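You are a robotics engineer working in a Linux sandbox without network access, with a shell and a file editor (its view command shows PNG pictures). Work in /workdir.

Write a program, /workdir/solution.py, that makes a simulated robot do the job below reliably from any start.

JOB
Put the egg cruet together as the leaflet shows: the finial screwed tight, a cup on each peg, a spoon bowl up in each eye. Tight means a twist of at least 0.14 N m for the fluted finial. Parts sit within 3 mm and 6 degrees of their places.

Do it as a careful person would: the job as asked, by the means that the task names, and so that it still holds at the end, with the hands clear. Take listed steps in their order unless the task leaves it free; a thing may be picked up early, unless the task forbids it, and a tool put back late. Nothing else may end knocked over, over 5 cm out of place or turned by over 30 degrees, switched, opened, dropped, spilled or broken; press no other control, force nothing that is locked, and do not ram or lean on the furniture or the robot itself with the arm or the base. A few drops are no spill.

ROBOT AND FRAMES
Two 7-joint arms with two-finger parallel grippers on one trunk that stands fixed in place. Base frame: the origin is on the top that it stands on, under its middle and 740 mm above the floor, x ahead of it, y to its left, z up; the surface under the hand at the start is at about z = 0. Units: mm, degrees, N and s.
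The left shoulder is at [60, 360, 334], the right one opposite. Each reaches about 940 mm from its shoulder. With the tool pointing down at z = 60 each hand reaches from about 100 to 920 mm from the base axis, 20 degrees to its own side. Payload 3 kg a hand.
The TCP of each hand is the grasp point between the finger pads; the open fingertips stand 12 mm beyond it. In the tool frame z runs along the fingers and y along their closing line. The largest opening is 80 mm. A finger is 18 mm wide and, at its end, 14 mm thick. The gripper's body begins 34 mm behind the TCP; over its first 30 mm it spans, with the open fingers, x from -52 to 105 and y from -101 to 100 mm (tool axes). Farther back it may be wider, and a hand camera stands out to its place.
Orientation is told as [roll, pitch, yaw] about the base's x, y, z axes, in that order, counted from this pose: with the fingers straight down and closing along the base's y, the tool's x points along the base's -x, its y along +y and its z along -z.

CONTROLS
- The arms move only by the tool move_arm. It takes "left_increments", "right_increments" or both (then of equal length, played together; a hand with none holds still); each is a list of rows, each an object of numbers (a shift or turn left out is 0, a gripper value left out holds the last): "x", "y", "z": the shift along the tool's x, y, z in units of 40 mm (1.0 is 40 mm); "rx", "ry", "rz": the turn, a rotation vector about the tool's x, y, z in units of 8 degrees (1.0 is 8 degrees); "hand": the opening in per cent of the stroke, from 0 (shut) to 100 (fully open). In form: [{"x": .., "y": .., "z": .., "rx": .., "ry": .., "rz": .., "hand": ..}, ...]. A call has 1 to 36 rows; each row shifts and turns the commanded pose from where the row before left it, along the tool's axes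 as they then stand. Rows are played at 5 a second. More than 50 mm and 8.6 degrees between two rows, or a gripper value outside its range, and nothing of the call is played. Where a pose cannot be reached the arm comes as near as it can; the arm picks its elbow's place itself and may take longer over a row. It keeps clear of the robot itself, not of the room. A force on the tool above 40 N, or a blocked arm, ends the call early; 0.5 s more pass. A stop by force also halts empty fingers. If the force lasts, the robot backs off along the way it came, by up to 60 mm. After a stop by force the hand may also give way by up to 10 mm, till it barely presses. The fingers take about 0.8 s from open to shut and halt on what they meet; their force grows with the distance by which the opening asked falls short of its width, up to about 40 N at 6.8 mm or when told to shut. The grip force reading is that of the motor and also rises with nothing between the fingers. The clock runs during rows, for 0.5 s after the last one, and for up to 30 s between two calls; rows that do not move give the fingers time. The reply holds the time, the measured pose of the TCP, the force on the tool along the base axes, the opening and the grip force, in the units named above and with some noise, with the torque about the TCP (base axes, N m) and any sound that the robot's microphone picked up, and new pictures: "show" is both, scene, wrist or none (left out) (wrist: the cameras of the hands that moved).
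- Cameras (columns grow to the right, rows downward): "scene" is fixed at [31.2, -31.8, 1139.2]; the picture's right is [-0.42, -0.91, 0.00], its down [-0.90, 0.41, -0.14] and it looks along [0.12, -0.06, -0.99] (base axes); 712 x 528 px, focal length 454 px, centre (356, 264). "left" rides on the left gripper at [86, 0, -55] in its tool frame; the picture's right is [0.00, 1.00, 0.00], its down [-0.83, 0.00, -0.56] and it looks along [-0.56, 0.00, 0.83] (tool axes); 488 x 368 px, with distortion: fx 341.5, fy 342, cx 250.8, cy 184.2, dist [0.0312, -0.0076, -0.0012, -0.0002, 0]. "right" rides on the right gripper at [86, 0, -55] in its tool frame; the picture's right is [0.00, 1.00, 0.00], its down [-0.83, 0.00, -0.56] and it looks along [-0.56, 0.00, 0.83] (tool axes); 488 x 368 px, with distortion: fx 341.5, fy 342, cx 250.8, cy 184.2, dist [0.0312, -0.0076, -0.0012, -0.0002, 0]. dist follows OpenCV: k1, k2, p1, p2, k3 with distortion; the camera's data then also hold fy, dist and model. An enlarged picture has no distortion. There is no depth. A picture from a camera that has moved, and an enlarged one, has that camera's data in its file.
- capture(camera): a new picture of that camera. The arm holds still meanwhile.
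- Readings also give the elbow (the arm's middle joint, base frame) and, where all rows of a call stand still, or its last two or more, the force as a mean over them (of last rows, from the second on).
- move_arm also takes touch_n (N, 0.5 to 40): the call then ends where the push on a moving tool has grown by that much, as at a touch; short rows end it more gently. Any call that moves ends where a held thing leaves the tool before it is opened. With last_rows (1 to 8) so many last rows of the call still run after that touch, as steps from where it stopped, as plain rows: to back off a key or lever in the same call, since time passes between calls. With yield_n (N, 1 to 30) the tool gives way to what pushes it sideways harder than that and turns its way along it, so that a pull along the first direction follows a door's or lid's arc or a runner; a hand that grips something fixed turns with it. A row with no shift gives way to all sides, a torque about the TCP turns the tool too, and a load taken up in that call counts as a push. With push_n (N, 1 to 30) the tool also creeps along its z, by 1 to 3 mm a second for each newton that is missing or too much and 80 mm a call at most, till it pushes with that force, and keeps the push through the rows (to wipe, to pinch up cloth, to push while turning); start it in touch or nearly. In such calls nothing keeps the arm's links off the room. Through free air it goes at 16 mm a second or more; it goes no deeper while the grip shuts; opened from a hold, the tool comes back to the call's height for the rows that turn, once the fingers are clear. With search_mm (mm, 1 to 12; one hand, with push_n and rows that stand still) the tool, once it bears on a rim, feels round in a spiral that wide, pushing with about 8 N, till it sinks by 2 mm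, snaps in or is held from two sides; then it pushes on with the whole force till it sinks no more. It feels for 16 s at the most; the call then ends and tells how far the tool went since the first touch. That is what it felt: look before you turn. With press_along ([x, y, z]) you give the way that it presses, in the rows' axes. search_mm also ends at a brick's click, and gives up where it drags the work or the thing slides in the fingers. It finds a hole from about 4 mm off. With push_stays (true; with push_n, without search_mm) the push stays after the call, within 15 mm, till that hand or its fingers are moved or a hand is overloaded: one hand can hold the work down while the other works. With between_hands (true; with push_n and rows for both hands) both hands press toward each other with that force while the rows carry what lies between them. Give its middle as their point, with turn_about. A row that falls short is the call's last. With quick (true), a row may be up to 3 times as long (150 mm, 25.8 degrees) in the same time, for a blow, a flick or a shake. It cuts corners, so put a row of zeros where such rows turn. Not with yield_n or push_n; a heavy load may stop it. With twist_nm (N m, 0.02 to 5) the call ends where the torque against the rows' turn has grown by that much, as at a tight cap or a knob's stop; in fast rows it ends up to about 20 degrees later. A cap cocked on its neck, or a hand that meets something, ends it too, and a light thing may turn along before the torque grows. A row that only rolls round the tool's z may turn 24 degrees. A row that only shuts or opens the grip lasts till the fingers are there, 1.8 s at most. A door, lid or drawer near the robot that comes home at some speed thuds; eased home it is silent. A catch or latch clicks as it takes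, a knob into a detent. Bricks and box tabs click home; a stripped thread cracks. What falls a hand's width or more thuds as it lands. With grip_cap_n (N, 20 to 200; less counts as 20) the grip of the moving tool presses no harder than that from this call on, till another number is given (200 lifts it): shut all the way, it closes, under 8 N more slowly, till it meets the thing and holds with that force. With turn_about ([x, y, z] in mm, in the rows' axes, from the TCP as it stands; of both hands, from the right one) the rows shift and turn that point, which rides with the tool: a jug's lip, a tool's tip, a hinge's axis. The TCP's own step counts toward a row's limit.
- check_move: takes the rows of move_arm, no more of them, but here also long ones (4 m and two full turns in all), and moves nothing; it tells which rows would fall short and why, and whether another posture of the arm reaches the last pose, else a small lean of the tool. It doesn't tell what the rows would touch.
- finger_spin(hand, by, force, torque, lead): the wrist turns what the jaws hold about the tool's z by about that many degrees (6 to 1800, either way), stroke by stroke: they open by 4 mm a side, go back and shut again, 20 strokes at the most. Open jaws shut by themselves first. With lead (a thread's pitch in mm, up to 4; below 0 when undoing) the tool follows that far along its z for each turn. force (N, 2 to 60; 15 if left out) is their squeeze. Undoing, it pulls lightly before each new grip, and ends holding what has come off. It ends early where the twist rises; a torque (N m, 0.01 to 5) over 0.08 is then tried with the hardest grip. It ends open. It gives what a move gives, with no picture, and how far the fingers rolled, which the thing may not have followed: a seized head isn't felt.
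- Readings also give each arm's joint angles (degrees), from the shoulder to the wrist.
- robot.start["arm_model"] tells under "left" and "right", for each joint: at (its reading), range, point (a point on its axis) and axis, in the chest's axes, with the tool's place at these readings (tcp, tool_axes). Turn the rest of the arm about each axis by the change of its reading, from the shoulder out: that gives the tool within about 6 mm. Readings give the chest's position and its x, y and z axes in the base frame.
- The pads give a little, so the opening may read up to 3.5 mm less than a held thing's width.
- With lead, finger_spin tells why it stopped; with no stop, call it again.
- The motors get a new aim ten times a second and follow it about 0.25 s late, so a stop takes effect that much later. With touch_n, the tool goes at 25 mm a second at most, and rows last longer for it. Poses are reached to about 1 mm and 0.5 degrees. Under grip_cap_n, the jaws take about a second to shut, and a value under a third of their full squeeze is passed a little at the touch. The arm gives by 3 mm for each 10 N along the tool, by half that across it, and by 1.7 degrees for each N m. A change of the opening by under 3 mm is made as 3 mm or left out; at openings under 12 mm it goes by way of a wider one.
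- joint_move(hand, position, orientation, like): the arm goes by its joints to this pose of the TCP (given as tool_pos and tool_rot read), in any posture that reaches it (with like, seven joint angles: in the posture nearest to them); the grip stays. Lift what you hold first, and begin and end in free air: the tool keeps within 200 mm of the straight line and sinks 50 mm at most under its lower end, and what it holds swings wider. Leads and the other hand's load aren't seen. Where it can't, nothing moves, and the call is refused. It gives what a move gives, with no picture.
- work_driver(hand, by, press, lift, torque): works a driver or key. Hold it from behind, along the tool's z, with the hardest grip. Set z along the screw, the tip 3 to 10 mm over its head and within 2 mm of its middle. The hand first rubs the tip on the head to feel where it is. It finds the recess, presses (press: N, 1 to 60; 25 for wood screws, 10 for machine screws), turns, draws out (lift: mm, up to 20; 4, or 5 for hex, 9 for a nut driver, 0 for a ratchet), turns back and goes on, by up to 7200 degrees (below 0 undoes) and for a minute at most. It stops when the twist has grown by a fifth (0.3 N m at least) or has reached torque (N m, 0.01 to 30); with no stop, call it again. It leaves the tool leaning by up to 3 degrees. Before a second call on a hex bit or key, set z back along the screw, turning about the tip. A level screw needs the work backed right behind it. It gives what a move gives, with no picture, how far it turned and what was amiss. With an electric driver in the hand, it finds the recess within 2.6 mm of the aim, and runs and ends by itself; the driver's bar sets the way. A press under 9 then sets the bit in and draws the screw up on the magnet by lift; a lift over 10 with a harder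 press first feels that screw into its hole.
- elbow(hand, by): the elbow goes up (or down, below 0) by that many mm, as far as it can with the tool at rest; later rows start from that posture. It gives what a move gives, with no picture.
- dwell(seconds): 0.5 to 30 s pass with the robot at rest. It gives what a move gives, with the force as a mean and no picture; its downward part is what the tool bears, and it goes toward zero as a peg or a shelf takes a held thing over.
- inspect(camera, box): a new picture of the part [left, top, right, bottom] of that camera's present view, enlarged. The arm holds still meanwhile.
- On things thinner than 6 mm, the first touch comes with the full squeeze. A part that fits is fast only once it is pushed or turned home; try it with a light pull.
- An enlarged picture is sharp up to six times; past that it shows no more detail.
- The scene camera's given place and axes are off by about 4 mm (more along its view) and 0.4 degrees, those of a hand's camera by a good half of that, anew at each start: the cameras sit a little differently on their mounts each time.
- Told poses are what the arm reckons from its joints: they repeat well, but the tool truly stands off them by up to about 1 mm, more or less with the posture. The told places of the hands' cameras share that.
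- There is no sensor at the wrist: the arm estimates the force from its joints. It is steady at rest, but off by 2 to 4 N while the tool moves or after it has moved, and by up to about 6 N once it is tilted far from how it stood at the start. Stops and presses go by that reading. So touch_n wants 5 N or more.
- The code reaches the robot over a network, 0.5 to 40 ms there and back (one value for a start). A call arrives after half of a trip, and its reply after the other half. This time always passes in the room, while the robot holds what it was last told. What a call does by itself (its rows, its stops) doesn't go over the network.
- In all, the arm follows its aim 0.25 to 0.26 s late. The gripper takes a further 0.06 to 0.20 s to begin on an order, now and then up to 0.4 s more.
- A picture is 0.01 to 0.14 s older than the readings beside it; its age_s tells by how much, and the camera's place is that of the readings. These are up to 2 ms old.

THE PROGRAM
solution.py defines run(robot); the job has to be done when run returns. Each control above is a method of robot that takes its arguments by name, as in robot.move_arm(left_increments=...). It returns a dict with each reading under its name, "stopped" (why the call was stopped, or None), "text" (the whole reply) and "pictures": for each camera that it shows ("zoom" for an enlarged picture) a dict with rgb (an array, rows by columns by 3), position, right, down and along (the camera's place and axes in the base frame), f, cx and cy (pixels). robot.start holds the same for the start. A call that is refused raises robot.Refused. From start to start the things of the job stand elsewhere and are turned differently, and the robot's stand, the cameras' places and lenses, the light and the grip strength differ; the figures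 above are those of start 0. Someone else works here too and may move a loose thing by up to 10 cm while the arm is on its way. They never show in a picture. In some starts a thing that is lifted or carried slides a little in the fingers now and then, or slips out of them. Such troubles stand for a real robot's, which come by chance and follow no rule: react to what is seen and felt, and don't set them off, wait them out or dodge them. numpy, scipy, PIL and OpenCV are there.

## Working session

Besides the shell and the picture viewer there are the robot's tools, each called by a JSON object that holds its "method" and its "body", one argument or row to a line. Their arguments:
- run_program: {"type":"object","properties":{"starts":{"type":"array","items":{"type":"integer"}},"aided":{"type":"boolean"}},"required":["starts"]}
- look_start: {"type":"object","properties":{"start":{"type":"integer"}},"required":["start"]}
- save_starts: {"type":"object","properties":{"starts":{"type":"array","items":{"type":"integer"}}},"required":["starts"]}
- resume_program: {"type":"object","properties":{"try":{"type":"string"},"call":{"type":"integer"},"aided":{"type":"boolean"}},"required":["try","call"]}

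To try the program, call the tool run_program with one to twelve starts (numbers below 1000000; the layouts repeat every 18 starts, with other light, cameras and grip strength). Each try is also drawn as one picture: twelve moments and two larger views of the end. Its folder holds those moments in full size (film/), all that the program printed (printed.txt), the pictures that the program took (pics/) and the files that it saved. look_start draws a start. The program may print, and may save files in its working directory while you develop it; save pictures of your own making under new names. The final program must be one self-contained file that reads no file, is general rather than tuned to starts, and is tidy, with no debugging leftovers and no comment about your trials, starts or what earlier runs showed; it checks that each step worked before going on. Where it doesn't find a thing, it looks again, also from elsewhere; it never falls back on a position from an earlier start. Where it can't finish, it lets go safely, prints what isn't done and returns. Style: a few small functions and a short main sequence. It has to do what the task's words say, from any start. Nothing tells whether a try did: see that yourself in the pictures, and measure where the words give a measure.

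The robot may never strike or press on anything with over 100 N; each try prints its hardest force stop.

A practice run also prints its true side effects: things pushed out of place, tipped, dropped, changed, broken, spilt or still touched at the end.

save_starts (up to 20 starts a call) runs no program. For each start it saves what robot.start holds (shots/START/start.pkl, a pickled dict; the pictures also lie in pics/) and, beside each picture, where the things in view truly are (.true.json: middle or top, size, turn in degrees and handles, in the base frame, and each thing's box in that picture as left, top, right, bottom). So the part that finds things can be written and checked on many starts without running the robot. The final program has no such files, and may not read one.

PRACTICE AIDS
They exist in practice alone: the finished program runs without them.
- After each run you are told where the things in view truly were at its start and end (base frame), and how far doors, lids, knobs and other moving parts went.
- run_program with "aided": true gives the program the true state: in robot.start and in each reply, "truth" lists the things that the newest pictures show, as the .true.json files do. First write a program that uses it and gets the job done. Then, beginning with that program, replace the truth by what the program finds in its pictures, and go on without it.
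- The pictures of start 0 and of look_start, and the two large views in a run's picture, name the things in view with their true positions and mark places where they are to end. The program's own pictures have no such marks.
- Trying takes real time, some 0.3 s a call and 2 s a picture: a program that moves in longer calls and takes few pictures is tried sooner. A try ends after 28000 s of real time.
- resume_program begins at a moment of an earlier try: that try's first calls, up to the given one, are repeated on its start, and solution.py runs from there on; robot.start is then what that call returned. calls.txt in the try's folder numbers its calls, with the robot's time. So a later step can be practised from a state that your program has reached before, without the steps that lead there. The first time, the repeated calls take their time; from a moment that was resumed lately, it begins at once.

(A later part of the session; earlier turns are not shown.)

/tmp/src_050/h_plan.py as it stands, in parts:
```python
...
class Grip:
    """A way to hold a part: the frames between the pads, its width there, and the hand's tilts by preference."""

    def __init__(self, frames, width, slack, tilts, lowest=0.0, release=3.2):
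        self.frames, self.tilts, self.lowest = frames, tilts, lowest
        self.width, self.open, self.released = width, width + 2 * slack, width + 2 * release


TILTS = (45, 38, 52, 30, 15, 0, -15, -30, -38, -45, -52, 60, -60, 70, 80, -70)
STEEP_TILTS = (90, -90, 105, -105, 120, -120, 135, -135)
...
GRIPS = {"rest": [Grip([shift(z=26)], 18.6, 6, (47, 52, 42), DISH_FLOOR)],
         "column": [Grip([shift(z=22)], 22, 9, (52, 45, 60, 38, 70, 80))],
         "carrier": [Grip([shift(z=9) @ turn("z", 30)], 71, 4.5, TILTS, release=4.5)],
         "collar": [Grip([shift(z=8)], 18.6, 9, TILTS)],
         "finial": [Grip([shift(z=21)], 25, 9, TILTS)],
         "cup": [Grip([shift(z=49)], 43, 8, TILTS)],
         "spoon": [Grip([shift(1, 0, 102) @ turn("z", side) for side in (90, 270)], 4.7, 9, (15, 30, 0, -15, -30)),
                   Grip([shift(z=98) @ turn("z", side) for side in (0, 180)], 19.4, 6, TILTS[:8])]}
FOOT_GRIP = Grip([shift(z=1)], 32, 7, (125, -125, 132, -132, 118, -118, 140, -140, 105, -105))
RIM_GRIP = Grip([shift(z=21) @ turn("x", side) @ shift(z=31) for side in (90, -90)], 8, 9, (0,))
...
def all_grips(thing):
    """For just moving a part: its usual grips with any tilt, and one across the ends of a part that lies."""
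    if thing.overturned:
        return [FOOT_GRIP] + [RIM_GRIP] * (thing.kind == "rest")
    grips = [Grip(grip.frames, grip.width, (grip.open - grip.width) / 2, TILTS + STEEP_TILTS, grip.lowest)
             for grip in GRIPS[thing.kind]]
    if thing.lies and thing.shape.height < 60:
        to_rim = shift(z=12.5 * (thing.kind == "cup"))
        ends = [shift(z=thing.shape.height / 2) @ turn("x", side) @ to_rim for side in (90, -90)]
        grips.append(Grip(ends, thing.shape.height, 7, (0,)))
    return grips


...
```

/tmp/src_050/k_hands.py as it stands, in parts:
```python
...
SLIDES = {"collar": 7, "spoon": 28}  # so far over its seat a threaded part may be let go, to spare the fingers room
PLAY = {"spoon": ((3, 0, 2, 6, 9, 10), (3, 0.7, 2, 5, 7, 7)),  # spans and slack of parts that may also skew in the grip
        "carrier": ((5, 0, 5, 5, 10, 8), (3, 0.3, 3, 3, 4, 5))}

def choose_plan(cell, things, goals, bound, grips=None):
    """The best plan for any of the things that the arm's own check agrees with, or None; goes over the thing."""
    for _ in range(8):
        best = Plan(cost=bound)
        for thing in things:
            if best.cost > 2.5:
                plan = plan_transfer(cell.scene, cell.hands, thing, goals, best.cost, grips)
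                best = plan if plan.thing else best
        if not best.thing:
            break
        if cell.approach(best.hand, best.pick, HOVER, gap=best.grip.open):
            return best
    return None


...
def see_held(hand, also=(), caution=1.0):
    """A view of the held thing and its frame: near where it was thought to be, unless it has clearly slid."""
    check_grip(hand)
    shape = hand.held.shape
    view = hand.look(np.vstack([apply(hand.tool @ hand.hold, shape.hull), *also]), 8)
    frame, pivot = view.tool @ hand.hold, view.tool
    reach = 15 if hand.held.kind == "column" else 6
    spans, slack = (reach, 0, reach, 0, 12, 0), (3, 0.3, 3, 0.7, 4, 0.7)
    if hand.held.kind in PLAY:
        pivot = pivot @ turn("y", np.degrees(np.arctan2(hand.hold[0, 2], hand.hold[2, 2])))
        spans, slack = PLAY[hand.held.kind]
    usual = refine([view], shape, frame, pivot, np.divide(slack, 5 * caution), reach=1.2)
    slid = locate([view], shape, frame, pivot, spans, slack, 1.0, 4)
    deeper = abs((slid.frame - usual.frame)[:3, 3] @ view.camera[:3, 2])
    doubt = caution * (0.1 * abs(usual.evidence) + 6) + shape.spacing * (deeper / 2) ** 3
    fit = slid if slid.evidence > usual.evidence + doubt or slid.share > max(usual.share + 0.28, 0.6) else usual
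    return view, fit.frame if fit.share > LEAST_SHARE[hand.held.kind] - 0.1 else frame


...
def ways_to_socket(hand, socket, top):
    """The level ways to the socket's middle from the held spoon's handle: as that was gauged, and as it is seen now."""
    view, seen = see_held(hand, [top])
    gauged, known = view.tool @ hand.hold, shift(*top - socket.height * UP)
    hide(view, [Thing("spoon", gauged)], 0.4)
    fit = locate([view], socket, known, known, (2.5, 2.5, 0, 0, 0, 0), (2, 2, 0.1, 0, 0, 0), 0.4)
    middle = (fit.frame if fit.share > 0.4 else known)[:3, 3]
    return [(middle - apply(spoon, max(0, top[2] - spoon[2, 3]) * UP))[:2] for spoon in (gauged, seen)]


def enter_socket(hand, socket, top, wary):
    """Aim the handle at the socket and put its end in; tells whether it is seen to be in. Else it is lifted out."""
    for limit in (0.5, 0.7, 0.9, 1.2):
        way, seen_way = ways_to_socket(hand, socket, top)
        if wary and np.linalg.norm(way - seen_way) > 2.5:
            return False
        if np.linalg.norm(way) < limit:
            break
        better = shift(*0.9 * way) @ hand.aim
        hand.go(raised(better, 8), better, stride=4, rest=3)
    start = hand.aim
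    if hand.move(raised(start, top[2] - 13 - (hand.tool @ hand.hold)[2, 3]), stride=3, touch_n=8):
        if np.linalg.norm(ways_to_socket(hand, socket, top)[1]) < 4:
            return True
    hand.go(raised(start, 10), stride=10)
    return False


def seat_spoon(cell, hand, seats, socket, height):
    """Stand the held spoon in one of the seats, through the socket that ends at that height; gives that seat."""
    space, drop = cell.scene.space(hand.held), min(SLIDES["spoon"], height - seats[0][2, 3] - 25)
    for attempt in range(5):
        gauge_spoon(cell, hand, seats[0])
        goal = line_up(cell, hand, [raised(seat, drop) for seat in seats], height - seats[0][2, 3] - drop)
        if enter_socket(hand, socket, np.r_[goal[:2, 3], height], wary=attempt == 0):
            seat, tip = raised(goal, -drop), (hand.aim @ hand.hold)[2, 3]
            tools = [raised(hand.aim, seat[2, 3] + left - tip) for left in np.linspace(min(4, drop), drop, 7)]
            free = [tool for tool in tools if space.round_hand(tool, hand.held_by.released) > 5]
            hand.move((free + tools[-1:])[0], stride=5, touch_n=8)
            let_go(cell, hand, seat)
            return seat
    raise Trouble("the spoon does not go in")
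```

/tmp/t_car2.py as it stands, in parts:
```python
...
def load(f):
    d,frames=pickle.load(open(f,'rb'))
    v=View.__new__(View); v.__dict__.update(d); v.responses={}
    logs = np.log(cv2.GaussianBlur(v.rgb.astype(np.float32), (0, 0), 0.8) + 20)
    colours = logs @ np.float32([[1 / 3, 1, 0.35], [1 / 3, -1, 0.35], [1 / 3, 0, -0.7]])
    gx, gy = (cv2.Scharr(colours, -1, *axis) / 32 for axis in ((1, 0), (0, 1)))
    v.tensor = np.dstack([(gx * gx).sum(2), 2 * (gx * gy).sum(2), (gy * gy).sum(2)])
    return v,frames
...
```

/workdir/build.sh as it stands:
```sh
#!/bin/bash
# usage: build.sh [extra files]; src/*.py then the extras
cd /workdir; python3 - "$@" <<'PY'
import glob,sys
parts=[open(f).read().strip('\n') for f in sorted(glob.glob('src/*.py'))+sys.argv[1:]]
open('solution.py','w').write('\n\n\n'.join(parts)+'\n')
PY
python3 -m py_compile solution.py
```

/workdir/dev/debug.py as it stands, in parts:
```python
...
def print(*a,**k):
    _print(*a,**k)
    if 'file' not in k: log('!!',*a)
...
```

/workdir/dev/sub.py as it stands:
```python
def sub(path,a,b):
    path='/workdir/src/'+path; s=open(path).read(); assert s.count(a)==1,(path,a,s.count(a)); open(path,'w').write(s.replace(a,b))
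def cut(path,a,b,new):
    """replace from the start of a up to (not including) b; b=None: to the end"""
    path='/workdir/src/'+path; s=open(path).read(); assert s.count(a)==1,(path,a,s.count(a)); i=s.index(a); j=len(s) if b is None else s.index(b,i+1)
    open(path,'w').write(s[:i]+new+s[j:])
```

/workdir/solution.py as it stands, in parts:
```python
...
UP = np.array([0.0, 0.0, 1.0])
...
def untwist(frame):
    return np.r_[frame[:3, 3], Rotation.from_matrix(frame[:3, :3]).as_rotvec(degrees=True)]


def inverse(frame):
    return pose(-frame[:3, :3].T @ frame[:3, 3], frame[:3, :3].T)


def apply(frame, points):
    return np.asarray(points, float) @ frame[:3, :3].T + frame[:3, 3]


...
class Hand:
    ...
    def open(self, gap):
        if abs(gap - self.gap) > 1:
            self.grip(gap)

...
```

```bash
cd /workdir && python3 - <<'EOF'
import pickle,numpy as np
R=pickle.load(open('/tmp/sp2.pkl','rb')); E=[r for r in R if r[2]>10]
print('E chosen first look >1.2:',[(r[0],r[3],round(r[4][0],1)) for r in E if abs(r[4][0])>1.2])
import sys; sys.path.insert(0,'dev')
from sub import sub,cut
sub('h_plan.py','''    """A way to hold a part: the frames between the pads, its width there, and the hand's tilts by preference."""

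    def __init__(self, frames, width, slack, tilts, lowest=0.0, release=3.2):
        self.frames, self.tilts, self.lowest = frames, tilts, lowest
''','''    """A way to hold a part: the frames between the pads, its width there, and the hand's tilts by preference.

    Where the part may skew in this grip, play gives the spans and the slack within which to look for it."""

    def __init__(self, frames, width, slack, tilts, lowest=0.0, release=3.2, play=None):
        self.frames, self.tilts, self.lowest, self.play = frames, tilts, lowest, play
''')
sub('h_plan.py','''71, 4.5, TILTS, release=4.5)],
''','''71, 4.5, TILTS, release=4.5,
                          play=((5, 0, 5, 5, 10, 8), (3, 0.3, 3, 3, 4, 5)))],
''')
sub('h_plan.py','''4.7, 9, (15, 30, 0, -15, -30)),
''','''4.7, 9, (15, 30, 0, -15, -30),
                        play=((3, 0, 2, 6, 9, 0), (3, 0.7, 2, 5, 7, 0.5))),
''')
sub('h_plan.py','''19.4, 6, TILTS[:8])]}
''','''19.4, 6, TILTS[:8],
                        play=((3, 0, 2, 6, 9, 10), (3, 0.7, 2, 5, 7, 7)))]}
''')
sub('h_plan.py','''    grips = [Grip(grip.frames, grip.width, (grip.open - grip.width) / 2, TILTS + STEEP_TILTS, grip.lowest)
             for grip in GRIPS[thing.kind]]
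''','''    grips = [Grip(grip.frames, grip.width, (grip.open - grip.width) / 2, TILTS + STEEP_TILTS, grip.lowest,
                  play=grip.play) for grip in GRIPS[thing.kind]]
''')
cut('k_hands.py','PLAY = {"spoon"','\n\ndef choose_plan','')
sub('k_hands.py','    if hand.held.kind in PLAY:\n','    if hand.held_by.play:\n')
sub('k_hands.py','PLAY[hand.held.kind]','hand.held_by.play')
sub('k_hands.py','''    """The level ways to the socket's middle from the held spoon's handle: as that was gauged, and as it is seen now."""
''','''    """The level ways from the held spoon's handle to the socket, as gauged and as seen now, and how far it has spun."""
''')
sub('k_hands.py','''    return [(middle - apply(spoon, max(0, top[2] - spoon[2, 3]) * UP))[:2] for spoon in (gauged, seen)]
''','''    ways = [(middle - apply(spoon, max(0, top[2] - spoon[2, 3]) * UP))[:2] for spoon in (gauged, seen)]
    return *ways, abs(untwist(inverse(gauged) @ seen)[5])
''')
sub('k_hands.py','def enter_socket(hand, socket, top, wary):','def enter_socket(hand, socket, top, attempt):')
sub('k_hands.py','''        way, seen_way = ways_to_socket(hand, socket, top)
        if wary and np.linalg.norm(way - seen_way) > 2.5:
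''','''        way, seen_way, spin = ways_to_socket(hand, socket, top)
        if (attempt == 0 and np.linalg.norm(way - seen_way) > 2.5) or (attempt < 3 and spin > 1.5):
''')
sub('k_hands.py','''    for attempt in range(5):
        gauge_spoon''','''    for attempt in range(6):
        gauge_spoon''')
sub('k_hands.py','wary=attempt == 0)','attempt)')
EOF
./build.sh && diff dev/solution_050.py solution.py; awk 'length>120' solution.py; python3 --version; grep -n "ways_to_socket" dev/debug.py
```

```text
E chosen first look >1.2: [('138', 5.0, np.float64(2.0)), ('138', 5.4, np.float64(2.1)), ('139', -3.1, np.float64(-1.4)), ('165', -5.8, np.float64(-1.7)), ('198', -6.3, np.float64(-5.5)), ('198', -10.1, np.float64(-8.1)), ('201', -7.7, np.float64(-6.8)), ('204', -2.8, np.float64(-1.9))]
813c813
<     """A way to hold a part: the frames between the pads, its width there, and the hand's tilts by preference."""
---
>     """A way to hold a part: the frames between the pads, its width there, and the hand's tilts by preference.
815,816c815,818
<     def __init__(self, frames, width, slack, tilts, lowest=0.0, release=3.2):
<         self.frames, self.tilts, self.lowest = frames, tilts, lowest
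---
>     Where the part may skew in this grip, play gives the spans and the slack within which to look for it."""
> 
>     def __init__(self, frames, width, slack, tilts, lowest=0.0, release=3.2, play=None):
>         self.frames, self.tilts, self.lowest, self.play = frames, tilts, lowest, play
825c827,828
<          "carrier": [Grip([shift(z=9) @ turn("z", 30)], 71, 4.5, TILTS, release=4.5)],
---
>          "carrier": [Grip([shift(z=9) @ turn("z", 30)], 71, 4.5, TILTS, release=4.5,
>                           play=((5, 0, 5, 5, 10, 8), (3, 0.3, 3, 3, 4, 5)))],
829,830c832,835
<          "spoon": [Grip([shift(1, 0, 102) @ turn("z", side) for side in (90, 270)], 4.7, 9, (15, 30, 0, -15, -30)),
<                    Grip([shift(z=98) @ turn("z", side) for side in (0, 180)], 19.4, 6, TILTS[:8])]}
---
>          "spoon": [Grip([shift(1, 0, 102) @ turn("z", side) for side in (90, 270)], 4.7, 9, (15, 30, 0, -15, -30),
>                         play=((3, 0, 2, 6, 9, 0), (3, 0.7, 2, 5, 7, 0.5))),
>                    Grip([shift(z=98) @ turn("z", side) for side in (0, 180)], 19.4, 6, TILTS[:8],
>                         play=((3, 0, 2, 6, 9, 10), (3, 0.7, 2, 5, 7, 7)))]}
841,842c846,847
<     grips = [Grip(grip.frames, grip.width, (grip.open - grip.width) / 2, TILTS + STEEP_TILTS, grip.lowest)
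<              for grip in GRIPS[thing.kind]]
---
>     grips = [Grip(grip.frames, grip.width, (grip.open - grip.width) / 2, TILTS + STEEP_TILTS, grip.lowest,
>                   play=grip.play) for grip in GRIPS[thing.kind]]
1296,1297d1300
< PLAY = {"spoon": ((3, 0, 2, 6, 9, 10), (3, 0.7, 2, 5, 7, 7)),  # spans and slack of parts that may also skew in the grip
<         "carrier": ((5, 0, 5, 5, 10, 8), (3, 0.3, 3, 3, 4, 5))}
1357c1360
<     if hand.held.kind in PLAY:
---
>     if hand.held_by.play:
1359c1362
<         spans, slack = PLAY[hand.held.kind]
---
>         spans, slack = hand.held_by.play
1457c1460
<     """The level ways to the socket's middle from the held spoon's handle: as that was gauged, and as it is seen now."""
---
>     """The level ways from the held spoon's handle to the socket, as gauged and as seen now, and how far it has spun."""
1463c1466,1467
<     return [(middle - apply(spoon, max(0, top[2] - spoon[2, 3]) * UP))[:2] for spoon in (gauged, seen)]
---
>     ways = [(middle - apply(spoon, max(0, top[2] - spoon[2, 3]) * UP))[:2] for spoon in (gauged, seen)]
>     return *ways, abs(untwist(inverse(gauged) @ seen)[5])
1466c1470
< def enter_socket(hand, socket, top, wary):
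---
> def enter_socket(hand, socket, top, attempt):
1469,1470c1473,1474
<         way, seen_way = ways_to_socket(hand, socket, top)
<         if wary and np.linalg.norm(way - seen_way) > 2.5:
---
>         way, seen_way, spin = ways_to_socket(hand, socket, top)
>         if (attempt == 0 and np.linalg.norm(way - seen_way) > 2.5) or (attempt < 3 and spin > 1.5):
1487c1491
<     for attempt in range(5):
---
>     for attempt in range(6):
1490c1494
<         if enter_socket(hand, socket, np.r_[goal[:2, 3], height], wary=attempt == 0):
---
>         if enter_socket(hand, socket, np.r_[goal[:2, 3], height], attempt):
Python 3.13.15
74:logged(None,'ways_to_socket',lambda r,*a:'%s seen %s'%(r[0].round(2),r[1].round(2)))
```

```bash
cd /workdir && sed -i "s|'%s seen %s'%(r\[0\].round(2),r\[1\].round(2))|'%s seen %s spin %.1f'%(r[0].round(2),r[1].round(2),r[2])|" dev/debug.py && ./build.sh dev/debug.py
```

```text
(no output)
```

{"method": "run_program", "body": {
  "starts": [216,229,230,198,206,202]
}}

```text
start 216: the program ran to its end; ended at 1588 s after 818 calls; force stops 0; side effects: none; picture: runs/051_start216/film.png
truly, at the start (base frame, mm): spoon rest middle [450.0, 40.0, 24.0], turned -90.0 degrees; cream column middle [356.0, 79.0, 29.0], turned 113.0 degrees; spoon carrier middle [442.0, -339.0, 17.0], turned -66.0 degrees; black collar middle [97.0, 234.0, 7.0], turned -72.0 degrees; plated egg cup middle [273.0, 243.0, 36.0], turned 65.0 degrees; egg spoon middle [254.0, -365.0, 65.0], turned -90.0 degrees; plated egg cup middle [130.0, 158.0, 27.0], turned 52.0 degrees; egg spoon middle [254.0, -415.0, 65.0], turned -90.0 degrees; plated egg cup middle [438.0, 218.0, 36.0], turned -117.0 degrees; egg spoon middle [254.0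, -465.0, 65.0], turned -90.0 degrees; plated egg cup middle [546.0, 272.0, 19.0], turned 4.0 degrees; egg spoon middle [314.0, -366.0, 65.0], turned -90.0 degrees; plated egg cup middle [481.0, 121.0, 36.0], turned 83.0 degrees; egg spoon middle [314.0, -415.0, 65.0], turned -90.0 degrees; plated egg cup middle [364.0, 200.0, 36.0], turned 132.0 degrees; egg spoon middle [314.0, -465.0, 65.0], turned -90.0 degrees
truly, at the end (base frame, mm): spoon rest middle [355.0, -120.0, 40.0], turned -60.0 degrees; cream column middle [355.0, -121.0, 75.0], turned 166.0 degrees; spoon carrier middle [356.0, -121.0, 103.0], turned 31.0 degrees; plated egg cup middle [290.0, -83.0, 52.0], turned -174.0 degrees; egg spoon middle [371.0, -147.0, 101.0], turned 29.0 degrees; plated egg cup middle [290.0, -159.0, 52.0], turned -117.0 degrees; egg spoon middle [325.0, -121.0, 101.0], turned -90.0 degrees; plated egg cup middle [421.0, -158.0, 52.0], turned -132.0 degrees; egg spoon middle [341.0, -146.0, 101.0], turned -31.0 degrees; plated egg cup middle [355.0, -45.0, 52.0], turned -150.0 degrees; egg spoon middle [369.0, -94.0, 101.0], turned 150.0 degrees; plated egg cup middle [420.0, -82.0, 52.0], turned 38.0 degrees; egg spoon middle [385.0, -121.0, 101.0], turned 90.0 degrees; plated egg cup middle [355.0, -196.0, 52.0], turned 86.0 degrees; egg spoon middle [340.0, -95.0, 101.0], turned -150.0 degrees; fluted finial middle [355.0, -120.0, 146.0], turned 64.0 degrees

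start 229: the program ran to its end; ended at 1630 s after 829 calls; force stops 0; side effects: none; picture: runs/051_start229/film.png
truly, at the start (base frame, mm): spoon rest middle [450.0, 140.0, 24.0], turned -90.0 degrees; cream column middle [328.0, 162.0, 29.0], turned 162.0 degrees; spoon carrier middle [463.0, -214.0, 17.0], turned 31.0 degrees; black collar middle [286.0, 371.0, 16.0], turned -107.0 degrees; plated egg cup middle [172.0, 95.0, 27.0], turned -56.0 degrees; egg spoon middle [254.0, -265.0, 65.0], turned -90.0 degrees; plated egg cup middle [29.0, 193.0, 27.0], turned 80.0 degrees; egg spoon middle [254.0, -315.0, 65.0], turned -90.0 degrees; plated egg cup middle [333.0, 248.0, 36.0], turned -72.0 degrees; egg spoon middle [254.0, -365.0, 65.0], turned -90.0 degrees; plated egg cup middle [428.0, 379.0, 36.0], turned 168.0 degrees; egg spoon middle [314.0, -266.0, 65.0], turned -90.0 degrees; plated egg cup middle [406.0, 239.0, 36.0], turned -171.0 degrees; egg spoon middle [314.0, -315.0, 65.0], turned -90.0 degrees; plated egg cup middle [576.0, 400.0, 19.0], turned -48.0 degrees; egg spoon middle [314.0, -365.0, 65.0], turned -90.0 degrees
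truly, at the end (base frame, mm): spoon rest middle [355.0, -20.0, 40.0], turned -59.0 degrees; cream column middle [354.0, -20.0, 75.0], turned -144.0 degrees; spoon carrier middle [355.0, -19.0, 103.0], turned 152.0 degrees; black collar middle [355.0, -19.0, 118.0], turned 166.0 degrees; plated egg cup middle [289.0, 19.0, 52.0], turned 49.0 degrees; egg spoon middle [371.0, -44.0, 101.0], turned 30.0 degrees; plated egg cup middle [288.0, -58.0, 52.0], turned -55.0 degrees; egg spoon middle [324.0, -21.0, 101.0], turned -90.0 degrees; plated egg cup middle [356.0, 56.0, 52.0], turned -27.0 degrees; egg spoon middle [341.0, -45.0, 101.0], turned -29.0 degrees; plated egg cup middle [421.0, -58.0, 52.0], turned 139.0 degrees; egg spoon middle [368.0, 6.0, 101.0], turned 152.0 degrees; plated egg cup middle [421.0, 19.0, 52.0], turned -155.0 degrees; egg spoon middle [384.0, -18.0, 101.0], turned 91.0 degrees; plated egg cup middle [354.0, -95.0, 52.0], turned -28.0 degrees; egg spoon middle [339.0, 6.0, 101.0], turned -149.0 degrees

start 230: the program ran to its end; ended at 1706 s after 895 calls; force stops 0; side effects: none; picture: runs/051_start230/film.png
truly, at the start (base frame, mm): spoon rest middle [450.0, 40.0, 24.0], turned -90.0 degrees; cream column middle [488.0, -143.0, 29.0], turned 33.0 degrees; spoon carrier middle [414.0, -337.0, 17.0], turned -173.0 degrees; plated egg cup middle [234.0, 29.0, 36.0], turned 107.0 degrees; egg spoon middle [254.0, -365.0, 65.0], turned -90.0 degrees; egg spoon middle [254.0, -415.0, 65.0], turned -90.0 degrees; plated egg cup middle [332.0, 138.0, 36.0], turned 118.0 degrees; egg spoon middle [254.0, -465.0, 65.0], turned -90.0 degrees; plated egg cup middle [343.0, 269.0, 36.0], turned 25.0 degrees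; egg spoon middle [314.0, -366.0, 65.0], turned -90.0 degrees; plated egg cup middle [470.0, 134.0, 36.0], turned -5.0 degrees; egg spoon middle [314.0, -415.0, 65.0], turned -90.0 degrees; plated egg cup middle [445.0, 198.0, 36.0], turned 11.0 degrees; egg spoon middle [314.0, -465.0, 65.0], turned -90.0 degrees; fluted finial middle [343.0, -303.0, 22.0], turned -18.0 degrees; cruet leaflet middle [622.0, -130.0, 133.0], turned -91.0 degrees
truly, at the end (base frame, mm): spoon rest middle [355.0, -120.0, 40.0], turned -60.0 degrees; cream column middle [355.0, -120.0, 75.0], turned 15.0 degrees; spoon carrier middle [355.0, -121.0, 103.0], turned -93.0 degrees; plated egg cup middle [290.0, -82.0, 52.0], turned 167.0 degrees; egg spoon middle [369.0, -147.0, 101.0], turned 30.0 degrees; plated egg cup middle [288.0, -157.0, 52.0], turned -87.0 degrees; egg spoon middle [325.0, -119.0, 101.0], turned -90.0 degrees; plated egg cup middle [421.0, -82.0, 52.0], turned 133.0 degrees; egg spoon middle [338.0, -146.0, 101.0], turned -30.0 degrees; plated egg cup middle [355.0, -44.0, 52.0], turned 75.0 degrees; egg spoon middle [341.0, -94.0, 101.0], turned -152.0 degrees; plated egg cup middle [355.0, -195.0, 52.0], turned 10.0 degrees; egg spoon middle [385.0, -122.0, 101.0], turned 88.0 degrees; plated egg cup middle [421.0, -157.0, 52.0], turned 25.0 degrees; egg spoon middle [372.0, -96.0, 101.0], turned 147.0 degrees; fluted finial middle [355.0, -120.0, 146.0], turned 21.0 degrees
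Trying anew: the column is not where it was seen
Trying anew: the spoon is not where it was seen

start 198: the program ran to its end; ended at 1604 s after 823 calls; force stops 0; side effects: none; picture: runs/051_start198/film.png
truly, at the start (base frame, mm): spoon rest middle [450.0, 40.0, 24.0], turned -90.0 degrees; cream column middle [356.0, 79.0, 29.0], turned 113.0 degrees; spoon carrier middle [442.0, -339.0, 17.0], turned -66.0 degrees; black collar middle [97.0, 234.0, 7.0], turned -72.0 degrees; plated egg cup middle [273.0, 243.0, 36.0], turned 65.0 degrees; egg spoon middle [254.0, -365.0, 65.0], turned -90.0 degrees; plated egg cup middle [129.0, 158.0, 27.0], turned 52.0 degrees; egg spoon middle [254.0, -415.0, 65.0], turned -90.0 degrees; plated egg cup middle [438.0, 218.0, 36.0], turned -117.0 degrees; egg spoon middle [254.0, -465.0, 65.0], turned -90.0 degrees; plated egg cup middle [546.0, 273.0, 19.0], turned 4.0 degrees; egg spoon middle [314.0, -366.0, 65.0], turned -90.0 degrees; plated egg cup middle [481.0, 121.0, 36.0], turned 83.0 degrees; egg spoon middle [314.0, -415.0, 65.0], turned -90.0 degrees; plated egg cup middle [364.0, 200.0, 36.0], turned 132.0 degrees; egg spoon middle [314.0, -465.0, 65.0], turned -90.0 degrees
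truly, at the end (base frame, mm): spoon rest middle [354.0, -120.0, 40.0], turned -60.0 degrees; cream column middle [355.0, -119.0, 75.0], turned 168.0 degrees; spoon carrier middle [355.0, -120.0, 103.0], turned 32.0 degrees; plated egg cup middle [290.0, -81.0, 52.0], turned 170.0 degrees; egg spoon middle [371.0, -145.0, 101.0], turned 30.0 degrees; plated egg cup middle [289.0, -157.0, 52.0], turned -113.0 degrees; egg spoon middle [326.0, -121.0, 101.0], turned -90.0 degrees; plated egg cup middle [420.0, -158.0, 52.0], turned -133.0 degrees; egg spoon middle [341.0, -146.0, 101.0], turned -29.0 degrees; plated egg cup middle [354.0, -44.0, 52.0], turned -150.0 degrees; egg spoon middle [369.0, -93.0, 101.0], turned 149.0 degrees; plated egg cup middle [421.0, -81.0, 52.0], turned 38.0 degrees; egg spoon middle [384.0, -119.0, 101.0], turned 89.0 degrees; plated egg cup middle [354.0, -196.0, 52.0], turned 72.0 degrees; egg spoon middle [340.0, -94.0, 101.0], turned -143.0 degrees; fluted finial middle [355.0, -120.0, 146.0], turned 65.0 degrees

start 206: the program ran to its end; ended at 1454 s after 767 calls; force stops 0; side effects: none; picture: runs/051_start206/film.png
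truly, at the start (base frame, mm): spoon rest middle [450.0, 140.0, 24.0], turned -90.0 degrees; cream column middle [330.0, 148.0, 29.0], turned -144.0 degrees; spoon carrier middle [472.0, -210.0, 17.0], turned 3.0 degrees; black collar middle [257.0, 199.0, 16.0], turned -81.0 degrees; plated egg cup middle [166.0, 137.0, 27.0], turned 26.0 degrees; egg spoon middle [254.0, -265.0, 65.0], turned -90.0 degrees; plated egg cup middle [245.0, 356.0, 36.0], turned -147.0 degrees; egg spoon middle [254.0, -315.0, 65.0], turned -90.0 degrees; plated egg cup middle [354.0, 212.0, 36.0], turned 171.0 degrees; egg spoon middle [254.0, -365.0, 65.0], turned -90.0 degrees; plated egg cup middle [394.0, 354.0, 36.0], turned 174.0 degrees; egg spoon middle [314.0, -266.0, 65.0], turned -90.0 degrees; plated egg cup middle [487.0, 235.0, 36.0], turned 130.0 degrees; egg spoon middle [314.0, -315.0, 65.0], turned -90.0 degrees; plated egg cup middle [536.0, 261.0, 19.0], turned 51.0 degrees; egg spoon middle [314.0, -365.0, 65.0], turned -90.0 degrees
truly, at the end (base frame, mm): spoon rest middle [355.0, -19.0, 40.0], turned -60.0 degrees; cream column middle [355.0, -20.0, 75.0], turned -174.0 degrees; spoon carrier middle [355.0, -20.0, 103.0], turned 147.0 degrees; black collar middle [355.0, -20.0, 118.0], turned -6.0 degrees; plated egg cup middle [290.0, -59.0, 52.0], turned -108.0 degrees; egg spoon middle [369.0, -47.0, 101.0], turned 28.0 degrees; plated egg cup middle [289.0, 19.0, 52.0], turned -13.0 degrees; egg spoon middle [326.0, -18.0, 101.0], turned -91.0 degrees; plated egg cup middle [421.0, 17.0, 52.0], turned -160.0 degrees; egg spoon middle [340.0, -45.0, 101.0], turned -31.0 degrees; plated egg cup middle [420.0, -58.0, 52.0], turned 130.0 degrees;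 egg spoon middle [372.0, 5.0, 101.0], turned 149.0 degrees; plated egg cup middle [355.0, -96.0, 52.0], turned 24.0 degrees; egg spoon middle [386.0, -21.0, 101.0], turned 89.0 degrees; plated egg cup middle [355.0, 55.0, 52.0], turned -117.0 degrees; egg spoon middle [342.0, 6.0, 101.0], turned -151.0 degrees

start 202: the program ran to its end; ended at 1430 s after 764 calls; force stops 0; side effects: none; picture: runs/051_start202/film.png
truly, at the start (base frame, mm): spoon rest middle [450.0, 40.0, 24.0], turned -90.0 degrees; cream column middle [381.0, 8.0, 29.0], turned -87.0 degrees; spoon carrier middle [462.0, -338.0, 17.0], turned 93.0 degrees; black collar middle [210.0, 96.0, 16.0], turned -118.0 degrees; egg spoon middle [254.0, -365.0, 65.0], turned -90.0 degrees; egg spoon middle [254.0, -415.0, 65.0], turned -90.0 degrees; plated egg cup middle [343.0, 156.0, 36.0], turned -32.0 degrees; egg spoon middle [254.0, -465.0, 65.0], turned -90.0 degrees; plated egg cup middle [550.0, 279.0, 19.0], turned 96.0 degrees; egg spoon middle [314.0, -366.0, 65.0], turned -90.0 degrees; plated egg cup middle [421.0, 151.0, 36.0], turned 42.0 degrees; egg spoon middle [314.0, -415.0, 65.0], turned -90.0 degrees; plated egg cup middle [406.0, 233.0, 36.0], turned 80.0 degrees; egg spoon middle [314.0, -465.0, 65.0], turned -90.0 degrees; fluted finial middle [355.0, -280.0, 29.0], turned -90.0 degrees; cruet leaflet middle [629.0, -106.0, 133.0], turned -91.0 degrees
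truly, at the end (base frame, mm): spoon rest middle [355.0, -120.0, 40.0], turned -71.0 degrees; cream column middle [355.0, -120.0, 75.0], turned -74.0 degrees; spoon carrier middle [355.0, -120.0, 103.0], turned -150.0 degrees; plated egg cup middle [290.0, -82.0, 52.0], turned -144.0 degrees; egg spoon middle [370.0, -145.0, 101.0], turned 30.0 degrees; plated egg cup middle [290.0, -158.0, 52.0], turned -49.0 degrees; egg spoon middle [326.0, -120.0, 101.0], turned -90.0 degrees; plated egg cup middle [421.0, -157.0, 52.0], turned -63.0 degrees; egg spoon middle [341.0, -147.0, 101.0], turned -30.0 degrees; plated egg cup middle [356.0, -45.0, 52.0], turned -95.0 degrees; egg spoon middle [369.0, -94.0, 101.0], turned 151.0 degrees; plated egg cup middle [420.0, -83.0, 52.0], turned 41.0 degrees; egg spoon middle [385.0, -120.0, 101.0], turned 90.0 degrees; plated egg cup middle [355.0, -196.0, 52.0], turned 19.0 degrees; egg spoon middle [339.0, -95.0, 101.0], turned -150.0 degrees; fluted finial middle [355.0, -120.0, 146.0], turned -54.0 degrees
```

```bash
cd /workdir; ./build.sh; for d in runs/051_start*; do echo "$d: $(grep -h 'seen_in_seat bowl' $d/log.txt | sed 's/.*d \[\([^]]*\)\].*/\1/' | awk '{printf "%6s", $6}')  | spins: $(grep -ho 'spin [0-9.]*' $d/log.txt | awk '$2>1{printf "%s ", $2}')"; grep -h "carrier d" $d/log.txt | cut -c1-130; done; grep -n "spoon\|bowl\|ways_to_socket \[\|\*" runs/051_start198/log.txt | cut -c1-190 | tail -62
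```

```text
runs/051_start198:   -1.7  -0.9   6.3  -0.5  -0.3   0.4  | spins: 1.3 1.2 5.1 
[172 337s]   sees carrier d [-1.  -0.7  0.   0.  -0.  -0.1] share 0.79 shown 0.94 ev 366 (441.8 -337.6 9.0) ln 0.0
[184 354s]   see_held carrier d [ 0.1 -0.   0.9  0.3 -0.1  0.1] share 0.68 shown 0.66 ev 193 (354.9 -119.3 152.6) ln 0.2
[190 368s]   seen_in_seat carrier d [-0.4 -0.3 -0.4  0.3 -0.3  0.2] share 0.67 shown 0.94 ev 275 (354.9 -119.2 95.1) ln 0.4
[384 874s]   finial_gap carrier d [-0.   0.2 -0.3  0.  -0.  -0. ] share 0.61 shown 0.74 ev 162 (355.3 -118.8 95.2) ln 0.0
runs/051_start202:    0.1  -0.3   0.3  -0.7  -0.5  -0.3  | spins: 2.9 
[174 324s]   sees carrier d [-0.3 -0.3  0.   0.  -0.  -0. ] share 0.76 shown 1.00 ev 370 (461.8 -337.5 9.0) ln 0.0
[185 343s]   see_held carrier d [ 0.6  0.1  0.2  0.  -0.3  0. ] share 0.68 shown 0.66 ev 194 (354.7 -119.1 151.8) ln 0.6
[192 358s]   seen_in_seat carrier d [-0.1 -0.3 -0.4  0.1  0.  -0. ] share 0.61 shown 1.00 ev 235 (354.9 -119.6 95.1) ln 0.1
[292 647s]   finial_gap carrier d [ 1.   0.4 -0.4  0.   0.   0.2] share 0.50 shown 0.75 ev 99 (354.9 -121.0 95.1) ln 0.0
runs/051_start206:    0.5   -0.  -0.5  -0.1  -0.2  -0.2  | spins: 
[175 323s]   sees carrier d [ 0.2  0.6 -0.   0.  -0.   0. ] share 0.74 shown 0.94 ev 330 (471.7 -209.9 9.0) ln 0.0
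[187 344s]   see_held carrier d [-0.2 -0.  -0.7  0.8 -0.2 -0.4] share 0.69 shown 0.67 ev 205 (354.2 -20.9 152.4) ln 0.5
[194 358s]   seen_in_seat carrier d [ 0.  -0.7 -0.6  0.2 -0.1 -0.4] share 0.65 shown 0.96 ev 257 (354.2 -20.9 94.9) ln 0.2
[314 692s]   finial_gap carrier d [ 0.1 -0.5 -0.1  0.  -0.  -0.1] share 0.55 shown 0.75 ev 126 (354.4 -20.9 95.4) ln 0.0
runs/051_start216:    0.2  -0.5   0.4  -0.8   0.1  -1.5  | spins: 
[167 323s]   sees carrier d [-1.6  0.9 -0.   0.   0.  -0.1] share 0.67 shown 0.93 ev 271 (441.3 -338.9 9.0) ln 0.0
[179 341s]   see_held carrier d [-0.5 -0.5 -0.2  0.1 -0.7  0.5] share 0.57 shown 0.65 ev 128 (355.7 -121.7 152.2) ln 0.6
[186 357s]   seen_in_seat carrier d [-0.6 -0.5 -0.8  0.3 -0.3 -0.1] share 0.60 shown 0.90 ev 199 (354.7 -120.9 94.7) ln 0.5
[377 842s]   finial_gap carrier d [ 0.4 -0.7 -0.6 -0.  -0.   0.2] share 0.49 shown 0.76 ev 90 (355.8 -121.1 94.9) ln 0.0
runs/051_start229:    1.6  -0.1   1.4  -0.1  -0.3   0.3  | spins: 
[225 443s]   sees carrier d [ 1.1 -0.6  0.1  0.   0.   0.1] share 0.75 shown 1.00 ev 361 (463.1 -213.1 9.1) ln 0.0
[237 460s]   see_held carrier d [ 0.5 -0.2 -0.   0.7  0.  -0.2] share 0.74 shown 0.68 ev 233 (354.8 -18.6 152.4) ln 0.7
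[244 476s]   seen_in_seat carrier d [ 0.1  0.2 -0.   0.3  0.1  0.3] share 0.70 shown 1.00 ev 316 (354.6 -18.9 95.5) ln 0.3
[362 790s]   finial_gap carrier d [ 0.   0.   0.1  0.   0.  -0.1] share 0.60 shown 0.75 ev 158 (354.5 -18.9 95.6) ln 0.0
runs/051_start230:   -3.2  -1.9  -1.8  -0.6  -0.1  -0.1  | spins: 2.7 1.3 1.2 1.3 
[278 541s]   sees carrier d [-1.7 -0.4  0.   0.  -0.  -0. ] share 0.73 shown 0.97 ev 329 (414.1 -336.2 9.0) ln 0.0
[290 558s]   see_held carrier d [-0.5 -0.1  0.6  0.7 -0.6 -0. ] share 0.62 shown 0.66 ev 161 (355.3 -120.0 153.5) ln 0.7
[297 572s]   seen_in_seat carrier d [ 0.1 -0.1 -0.4  0.2 -0.2  0. ] share 0.64 shown 0.95 ev 244 (355.4 -120.4 95.1) ln 0.3
[438 951s]   finial_gap carrier d [ 0.2  0.  -0.4  0.  -0.  -0. ] share 0.51 shown 0.75 ev 101 (355.5 -120.3 95.1) ln 0.0
137:[628 1284s]   see_held spoon d [ 0.3  0.1 -0.5 -0.1  1.7 -0. ] share 0.67 shown 0.52 ev 17 (368.7 -91.9 117.4) ln 1.7
139:[628 1284s] ways_to_socket [0.43 0.48] seen [0.38 0.48] spin 0.0 cpu 1
141:[630 1287s]   see_held spoon d [-0.1 -0.1 -0.2  0.1 -1.2  0. ] share 0.83 shown 0.46 ev 21 (373.1 -94.4 98.5) ln 1.2
143:[630 1287s] ways_to_socket [0.21 0.66] seen [-1.32  1.54] spin 0.0 cpu 1
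144:[635 1296s]   seen_in_seat bowl d [-1.6 -0.7 -0.  -1.8 -1.7 -1.7] share 0.86 shown 1.00 ev 23 (368.0 -91.8 45.5) ln 2.5
145:[641 1310s] choose_plan spoon [ 315. -414.   64.] left cost 1.3 | (315 -412 113) yaw 90 tilt 29 -> (384 -120 178) yaw -89 tilt 29 cpu 1
146:[643 1312s]   sees bowl d [ 0.6  0.   0.   0.2 -1.1 -0.3] share 0.79 shown 1.00 ev 19 (315.5 -413.9 9.0) ln 1.1
149:[655 1332s]   see_held spoon d [-0.7 -0.5 -0.4  0.7 -0.6  0. ] share 0.89 shown 0.45 ev 23 (486.9 -274.5 118.7) ln 0.8
150:[655 1332s] gauge_spoon (485 -273 223) yaw -149 tilt 29 (487.0 -274.4 118.6) ln 0.8 cpu 1
152:[663 1343s]   see_held spoon d [ 0.2  0.  -0.2  0.   1.  -0. ] share 0.63 shown 0.46 ev 13 (385.0 -117.3 117.1) ln 1.1
154:[663 1343s] ways_to_socket [ 1.98 -0.07] seen [1.78 0.06] spin 0.0 cpu 1
156:[665 1347s]   see_held spoon d [ 0.5  0.1 -0.4 -0.   2.1 -0. ] share 0.69 shown 0.47 ev 16 (386.5 -116.0 117.0) ln 2.2
158:[665 1347s] ways_to_socket [-0.03  0.47] seen [-0.24  0.67] spin 0.0 cpu 1
160:[667 1350s]   see_held spoon d [ 0.2 -0.  -0.3  0.1 -0.2 -0. ] share 0.76 shown 0.41 ev 16 (386.9 -120.2 97.7) ln 0.3
162:[667 1350s] ways_to_socket [-0.24  0.57] seen [-0.44  1.  ] spin 0.0 cpu 1
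163:[672 1358s]   seen_in_seat bowl d [-0.9 -1.2  0.  -2.1  1.2 -0.9] share 0.81 shown 1.00 ev 28 (387.4 -115.6 45.6) ln 2.4
164:[681 1377s] choose_plan spoon [ 315. -464.   64.] right cost 0.9 | (316 -463 109) yaw 0 tilt 45 -> (341 -94 173) yaw -59 tilt 45 cpu 1
165:[683 1378s]   sees bowl d [-1.  -0.  -0.   0.1 -1.3 -0.1] share 0.80 shown 1.00 ev 26 (314.0 -464.0 9.0) ln 1.3
168:[695 1396s]   see_held spoon d [-0.2 -0.1  1.2  0.  -0.9 -0.4] share 0.79 shown 0.84 ev 28 (410.0 -278.9 118.5) ln 0.8
169:[695 1396s] gauge_spoon (411 -279 217) yaw -59 tilt 45 (410.2 -278.8 119.0) ln 0.8 cpu 2
171:[703 1408s]   see_held spoon d [ 0.6  0.3  0.8 -0.5  1.   5.1] share 0.75 shown 0.85 ev 27 (339.1 -92.1 118.1) ln 1.2
173:[703 1408s] ways_to_socket [-1.13 -0.53] seen [-1.08  0.36] spin 1.3 cpu 2
175:[705 1412s]   see_held spoon d [ 0.6  0.2  0.5 -0.3 -0.   7.2] share 0.70 shown 0.86 ev 23 (339.0 -93.9 117.5) ln 0.2
177:[705 1412s] ways_to_socket [0.31 0.04] seen [0.41 1.  ] spin 1.2 cpu 2
179:[707 1417s]   see_held spoon d [ 0.8  0.3  0.4 -0.3 -0.   5.1] share 0.73 shown 0.83 ev 25 (339.0 -94.0 98.7) ln 0.2
181:[707 1417s] ways_to_socket [0.25 0.02] seen [0.15 0.98] spin 5.1 cpu 3
182:[712 1426s]   seen_in_seat bowl d [-0.5  0.2  0.   0.4  0.5  6.3] share 0.83 shown 1.00 ev 28 (340.2 -91.8 45.5) ln 0.7
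183:[717 1435s] choose_plan spoon [ 255. -364.   64.] right cost 1.8 | (256 -364 108) yaw 0 tilt 52 -> (369 -142 173) yaw 120 tilt 52 cpu 1
184:[719 1436s]   sees bowl d [-0.1 -0.   0.   0.2 -1.8  0.3] share 0.85 shown 1.00 ev 23 (255.0 -364.0 9.0) ln 1.8
187:[731 1454s]   see_held spoon d [ 0.1  0.   0.2 -0.  -0.4 -0.2] share 0.79 shown 0.81 ev 24 (415.1 -289.0 118.6) ln 0.6
188:[731 1454s] gauge_spoon (415 -287 218) yaw 90 tilt 51 (415.5 -289.2 119.7) ln 0.5 cpu 2
190:[739 1465s]   see_held spoon d [ 0.1 -0.1  0.2 -1.1  0.6 -0.3] share 0.81 shown 0.80 ev 25 (372.2 -145.6 117.0) ln 1.1
192:[739 1465s] ways_to_socket [1.7  0.56] seen [1.77 0.67] spin 0.4 cpu 2
194:[741 1469s]   see_held spoon d [ 0.1 -0.   0.3 -0.3  0.6 -0.5] share 0.84 shown 0.80 ev 27 (372.3 -145.4 117.5) ln 0.6
196:[741 1469s] ways_to_socket [ 0.19 -0.28] seen [0.16 0.53] spin 0.4 cpu 2
198:[743 1473s]   see_held spoon d [ 0.1  0.   0.7  2.1  0.3 -0.7] share 0.79 shown 0.82 ev 24 (368.5 -147.4 99.1) ln 2.3
200:[743 1473s] ways_to_socket [ 0.   -0.09] seen [0.16 0.44] spin 0.4 cpu 2
201:[748 1482s]   seen_in_seat bowl d [-0.9 -0.5  0.  -0.5 -0.1 -0.5] share 0.88 shown 1.00 ev 29 (371.6 -145.1 45.5) ln 0.5
202:[753 1491s] choose_plan spoon [ 255. -414.   64.] right cost 1.5 | (256 -414 108) yaw 0 tilt 52 -> (327 -119 173) yaw 0 tilt 52 cpu 1
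203:[755 1493s]   sees bowl d [-0.2 -0.   0.  -0.1 -1.9  0.3] share 0.84 shown 1.00 ev 23 (255.0 -414.1 9.0) ln 1.9
206:[765 1507s]   see_held spoon d [ 0.5 -0.1  1.8 -0.1  0.1 -0.6] share 0.78 shown 0.81 ev 23 (290.6 -287.0 120.2) ln 0.2
207:[765 1507s] gauge_spoon (293 -286 218) yaw 0 tilt 51 (290.9 -287.2 119.4) ln 0.4 cpu 2
209:[772 1517s]   see_held spoon d [-0.  -0.   0.7  0.1 -0.1 -0. ] share 0.81 shown 0.81 ev 25 (325.6 -119.1 117.7) ln 0.2
211:[772 1517s] ways_to_socket [-0.52 -1.06] seen [-0.65 -1.09] spin 0.1 cpu 2
213:[774 1521s]   see_held spoon d [-0.  -0.   0.6  0.1  0.1  0. ] share 0.80 shown 0.80 ev 24 (324.1 -119.6 117.6) ln 0.1
215:[774 1521s] ways_to_socket [ 0.31 -0.33] seen [ 0.49 -0.54] spin 0.1 cpu 2
217:[776 1526s]   see_held spoon d [-0.   0.   1.1 -0.  -0.1 -0.1] share 0.84 shown 0.82 ev 28 (324.8 -119.9 99.6) ln 0.2
219:[776 1526s] ways_to_socket [-0.   -0.16] seen [ 0.36 -0.38] spin 0.0 cpu 2
220:[781 1534s]   seen_in_seat bowl d [-0.9 -0.2 -0.   1.5  0.4 -0.3] share 0.88 shown 1.00 ev 30 (324.0 -117.7 45.5) ln 1.5
221:[786 1544s] choose_plan spoon [ 255. -464.   64.] right cost 1.2 | (256 -464 109) yaw 0 tilt 45 -> (341 -143 173) yaw 60 tilt 44 cpu 1
222:[788 1545s]   sees bowl d [-1.2 -0.   0.   0.1 -1.1 -0.2] share 0.76 shown 1.00 ev 23 (253.8 -464.1 9.0) ln 1.1
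225:[800 1563s]   see_held spoon d [ 0.2 -0.2  1.3 -0.1 -1.  -0.6] share 0.74 shown 0.84 ev 25 (352.6 -295.1 119.4) ln 1.3
226:[800 1563s] gauge_spoon (352 -295 218) yaw 59 tilt 44 (352.6 -295.4 120.3) ln 1.2 cpu 2
228:[808 1574s]   see_held spoon d [-0.1 -0.1  0.8  0.1  0.  -0.4] share 0.78 shown 0.83 ev 27 (339.6 -145.2 117.7) ln 0.1
230:[808 1574s] ways_to_socket [ 1.25 -1.18] seen [ 1.56 -0.81] spin 0.1 cpu 2
232:[810 1578s]   see_held spoon d [-0.1 -0.1  0.8  0.  -0.1 -0.2] share 0.79 shown 0.82 ev 28 (341.6 -145.8 118.4) ln 0.1
234:[810 1578s] ways_to_socket [-0.81 -0.25] seen [-0.82 -0.27] spin 0.1 cpu 2
236:[812 1583s]   see_held spoon d [-0.1 -0.   0.7  0.  -0.1 -0.2] share 0.79 shown 0.83 ev 28 (340.3 -146.6 118.2) ln 0.1
238:[812 1583s] ways_to_socket [0.43 0.45] seen [0.42 0.35] spin 0.1 cpu 2
240:[814 1587s]   see_held spoon d [-0.1 -0.1  0.8  0.2  0.1 -0.2] share 0.76 shown 0.81 ev 26 (339.6 -146.8 98.5) ln 0.3
242:[814 1587s] ways_to_socket [0.46 0.46] seen [0.69 0.46] spin 0.0 cpu 2
243:[819 1596s]   seen_in_seat bowl d [-0.6 -0.3  0.   0.9  1.3  0.4] share 0.84 shown 1.00 ev 28 (338.9 -146.4 45.5) ln 1.6
```

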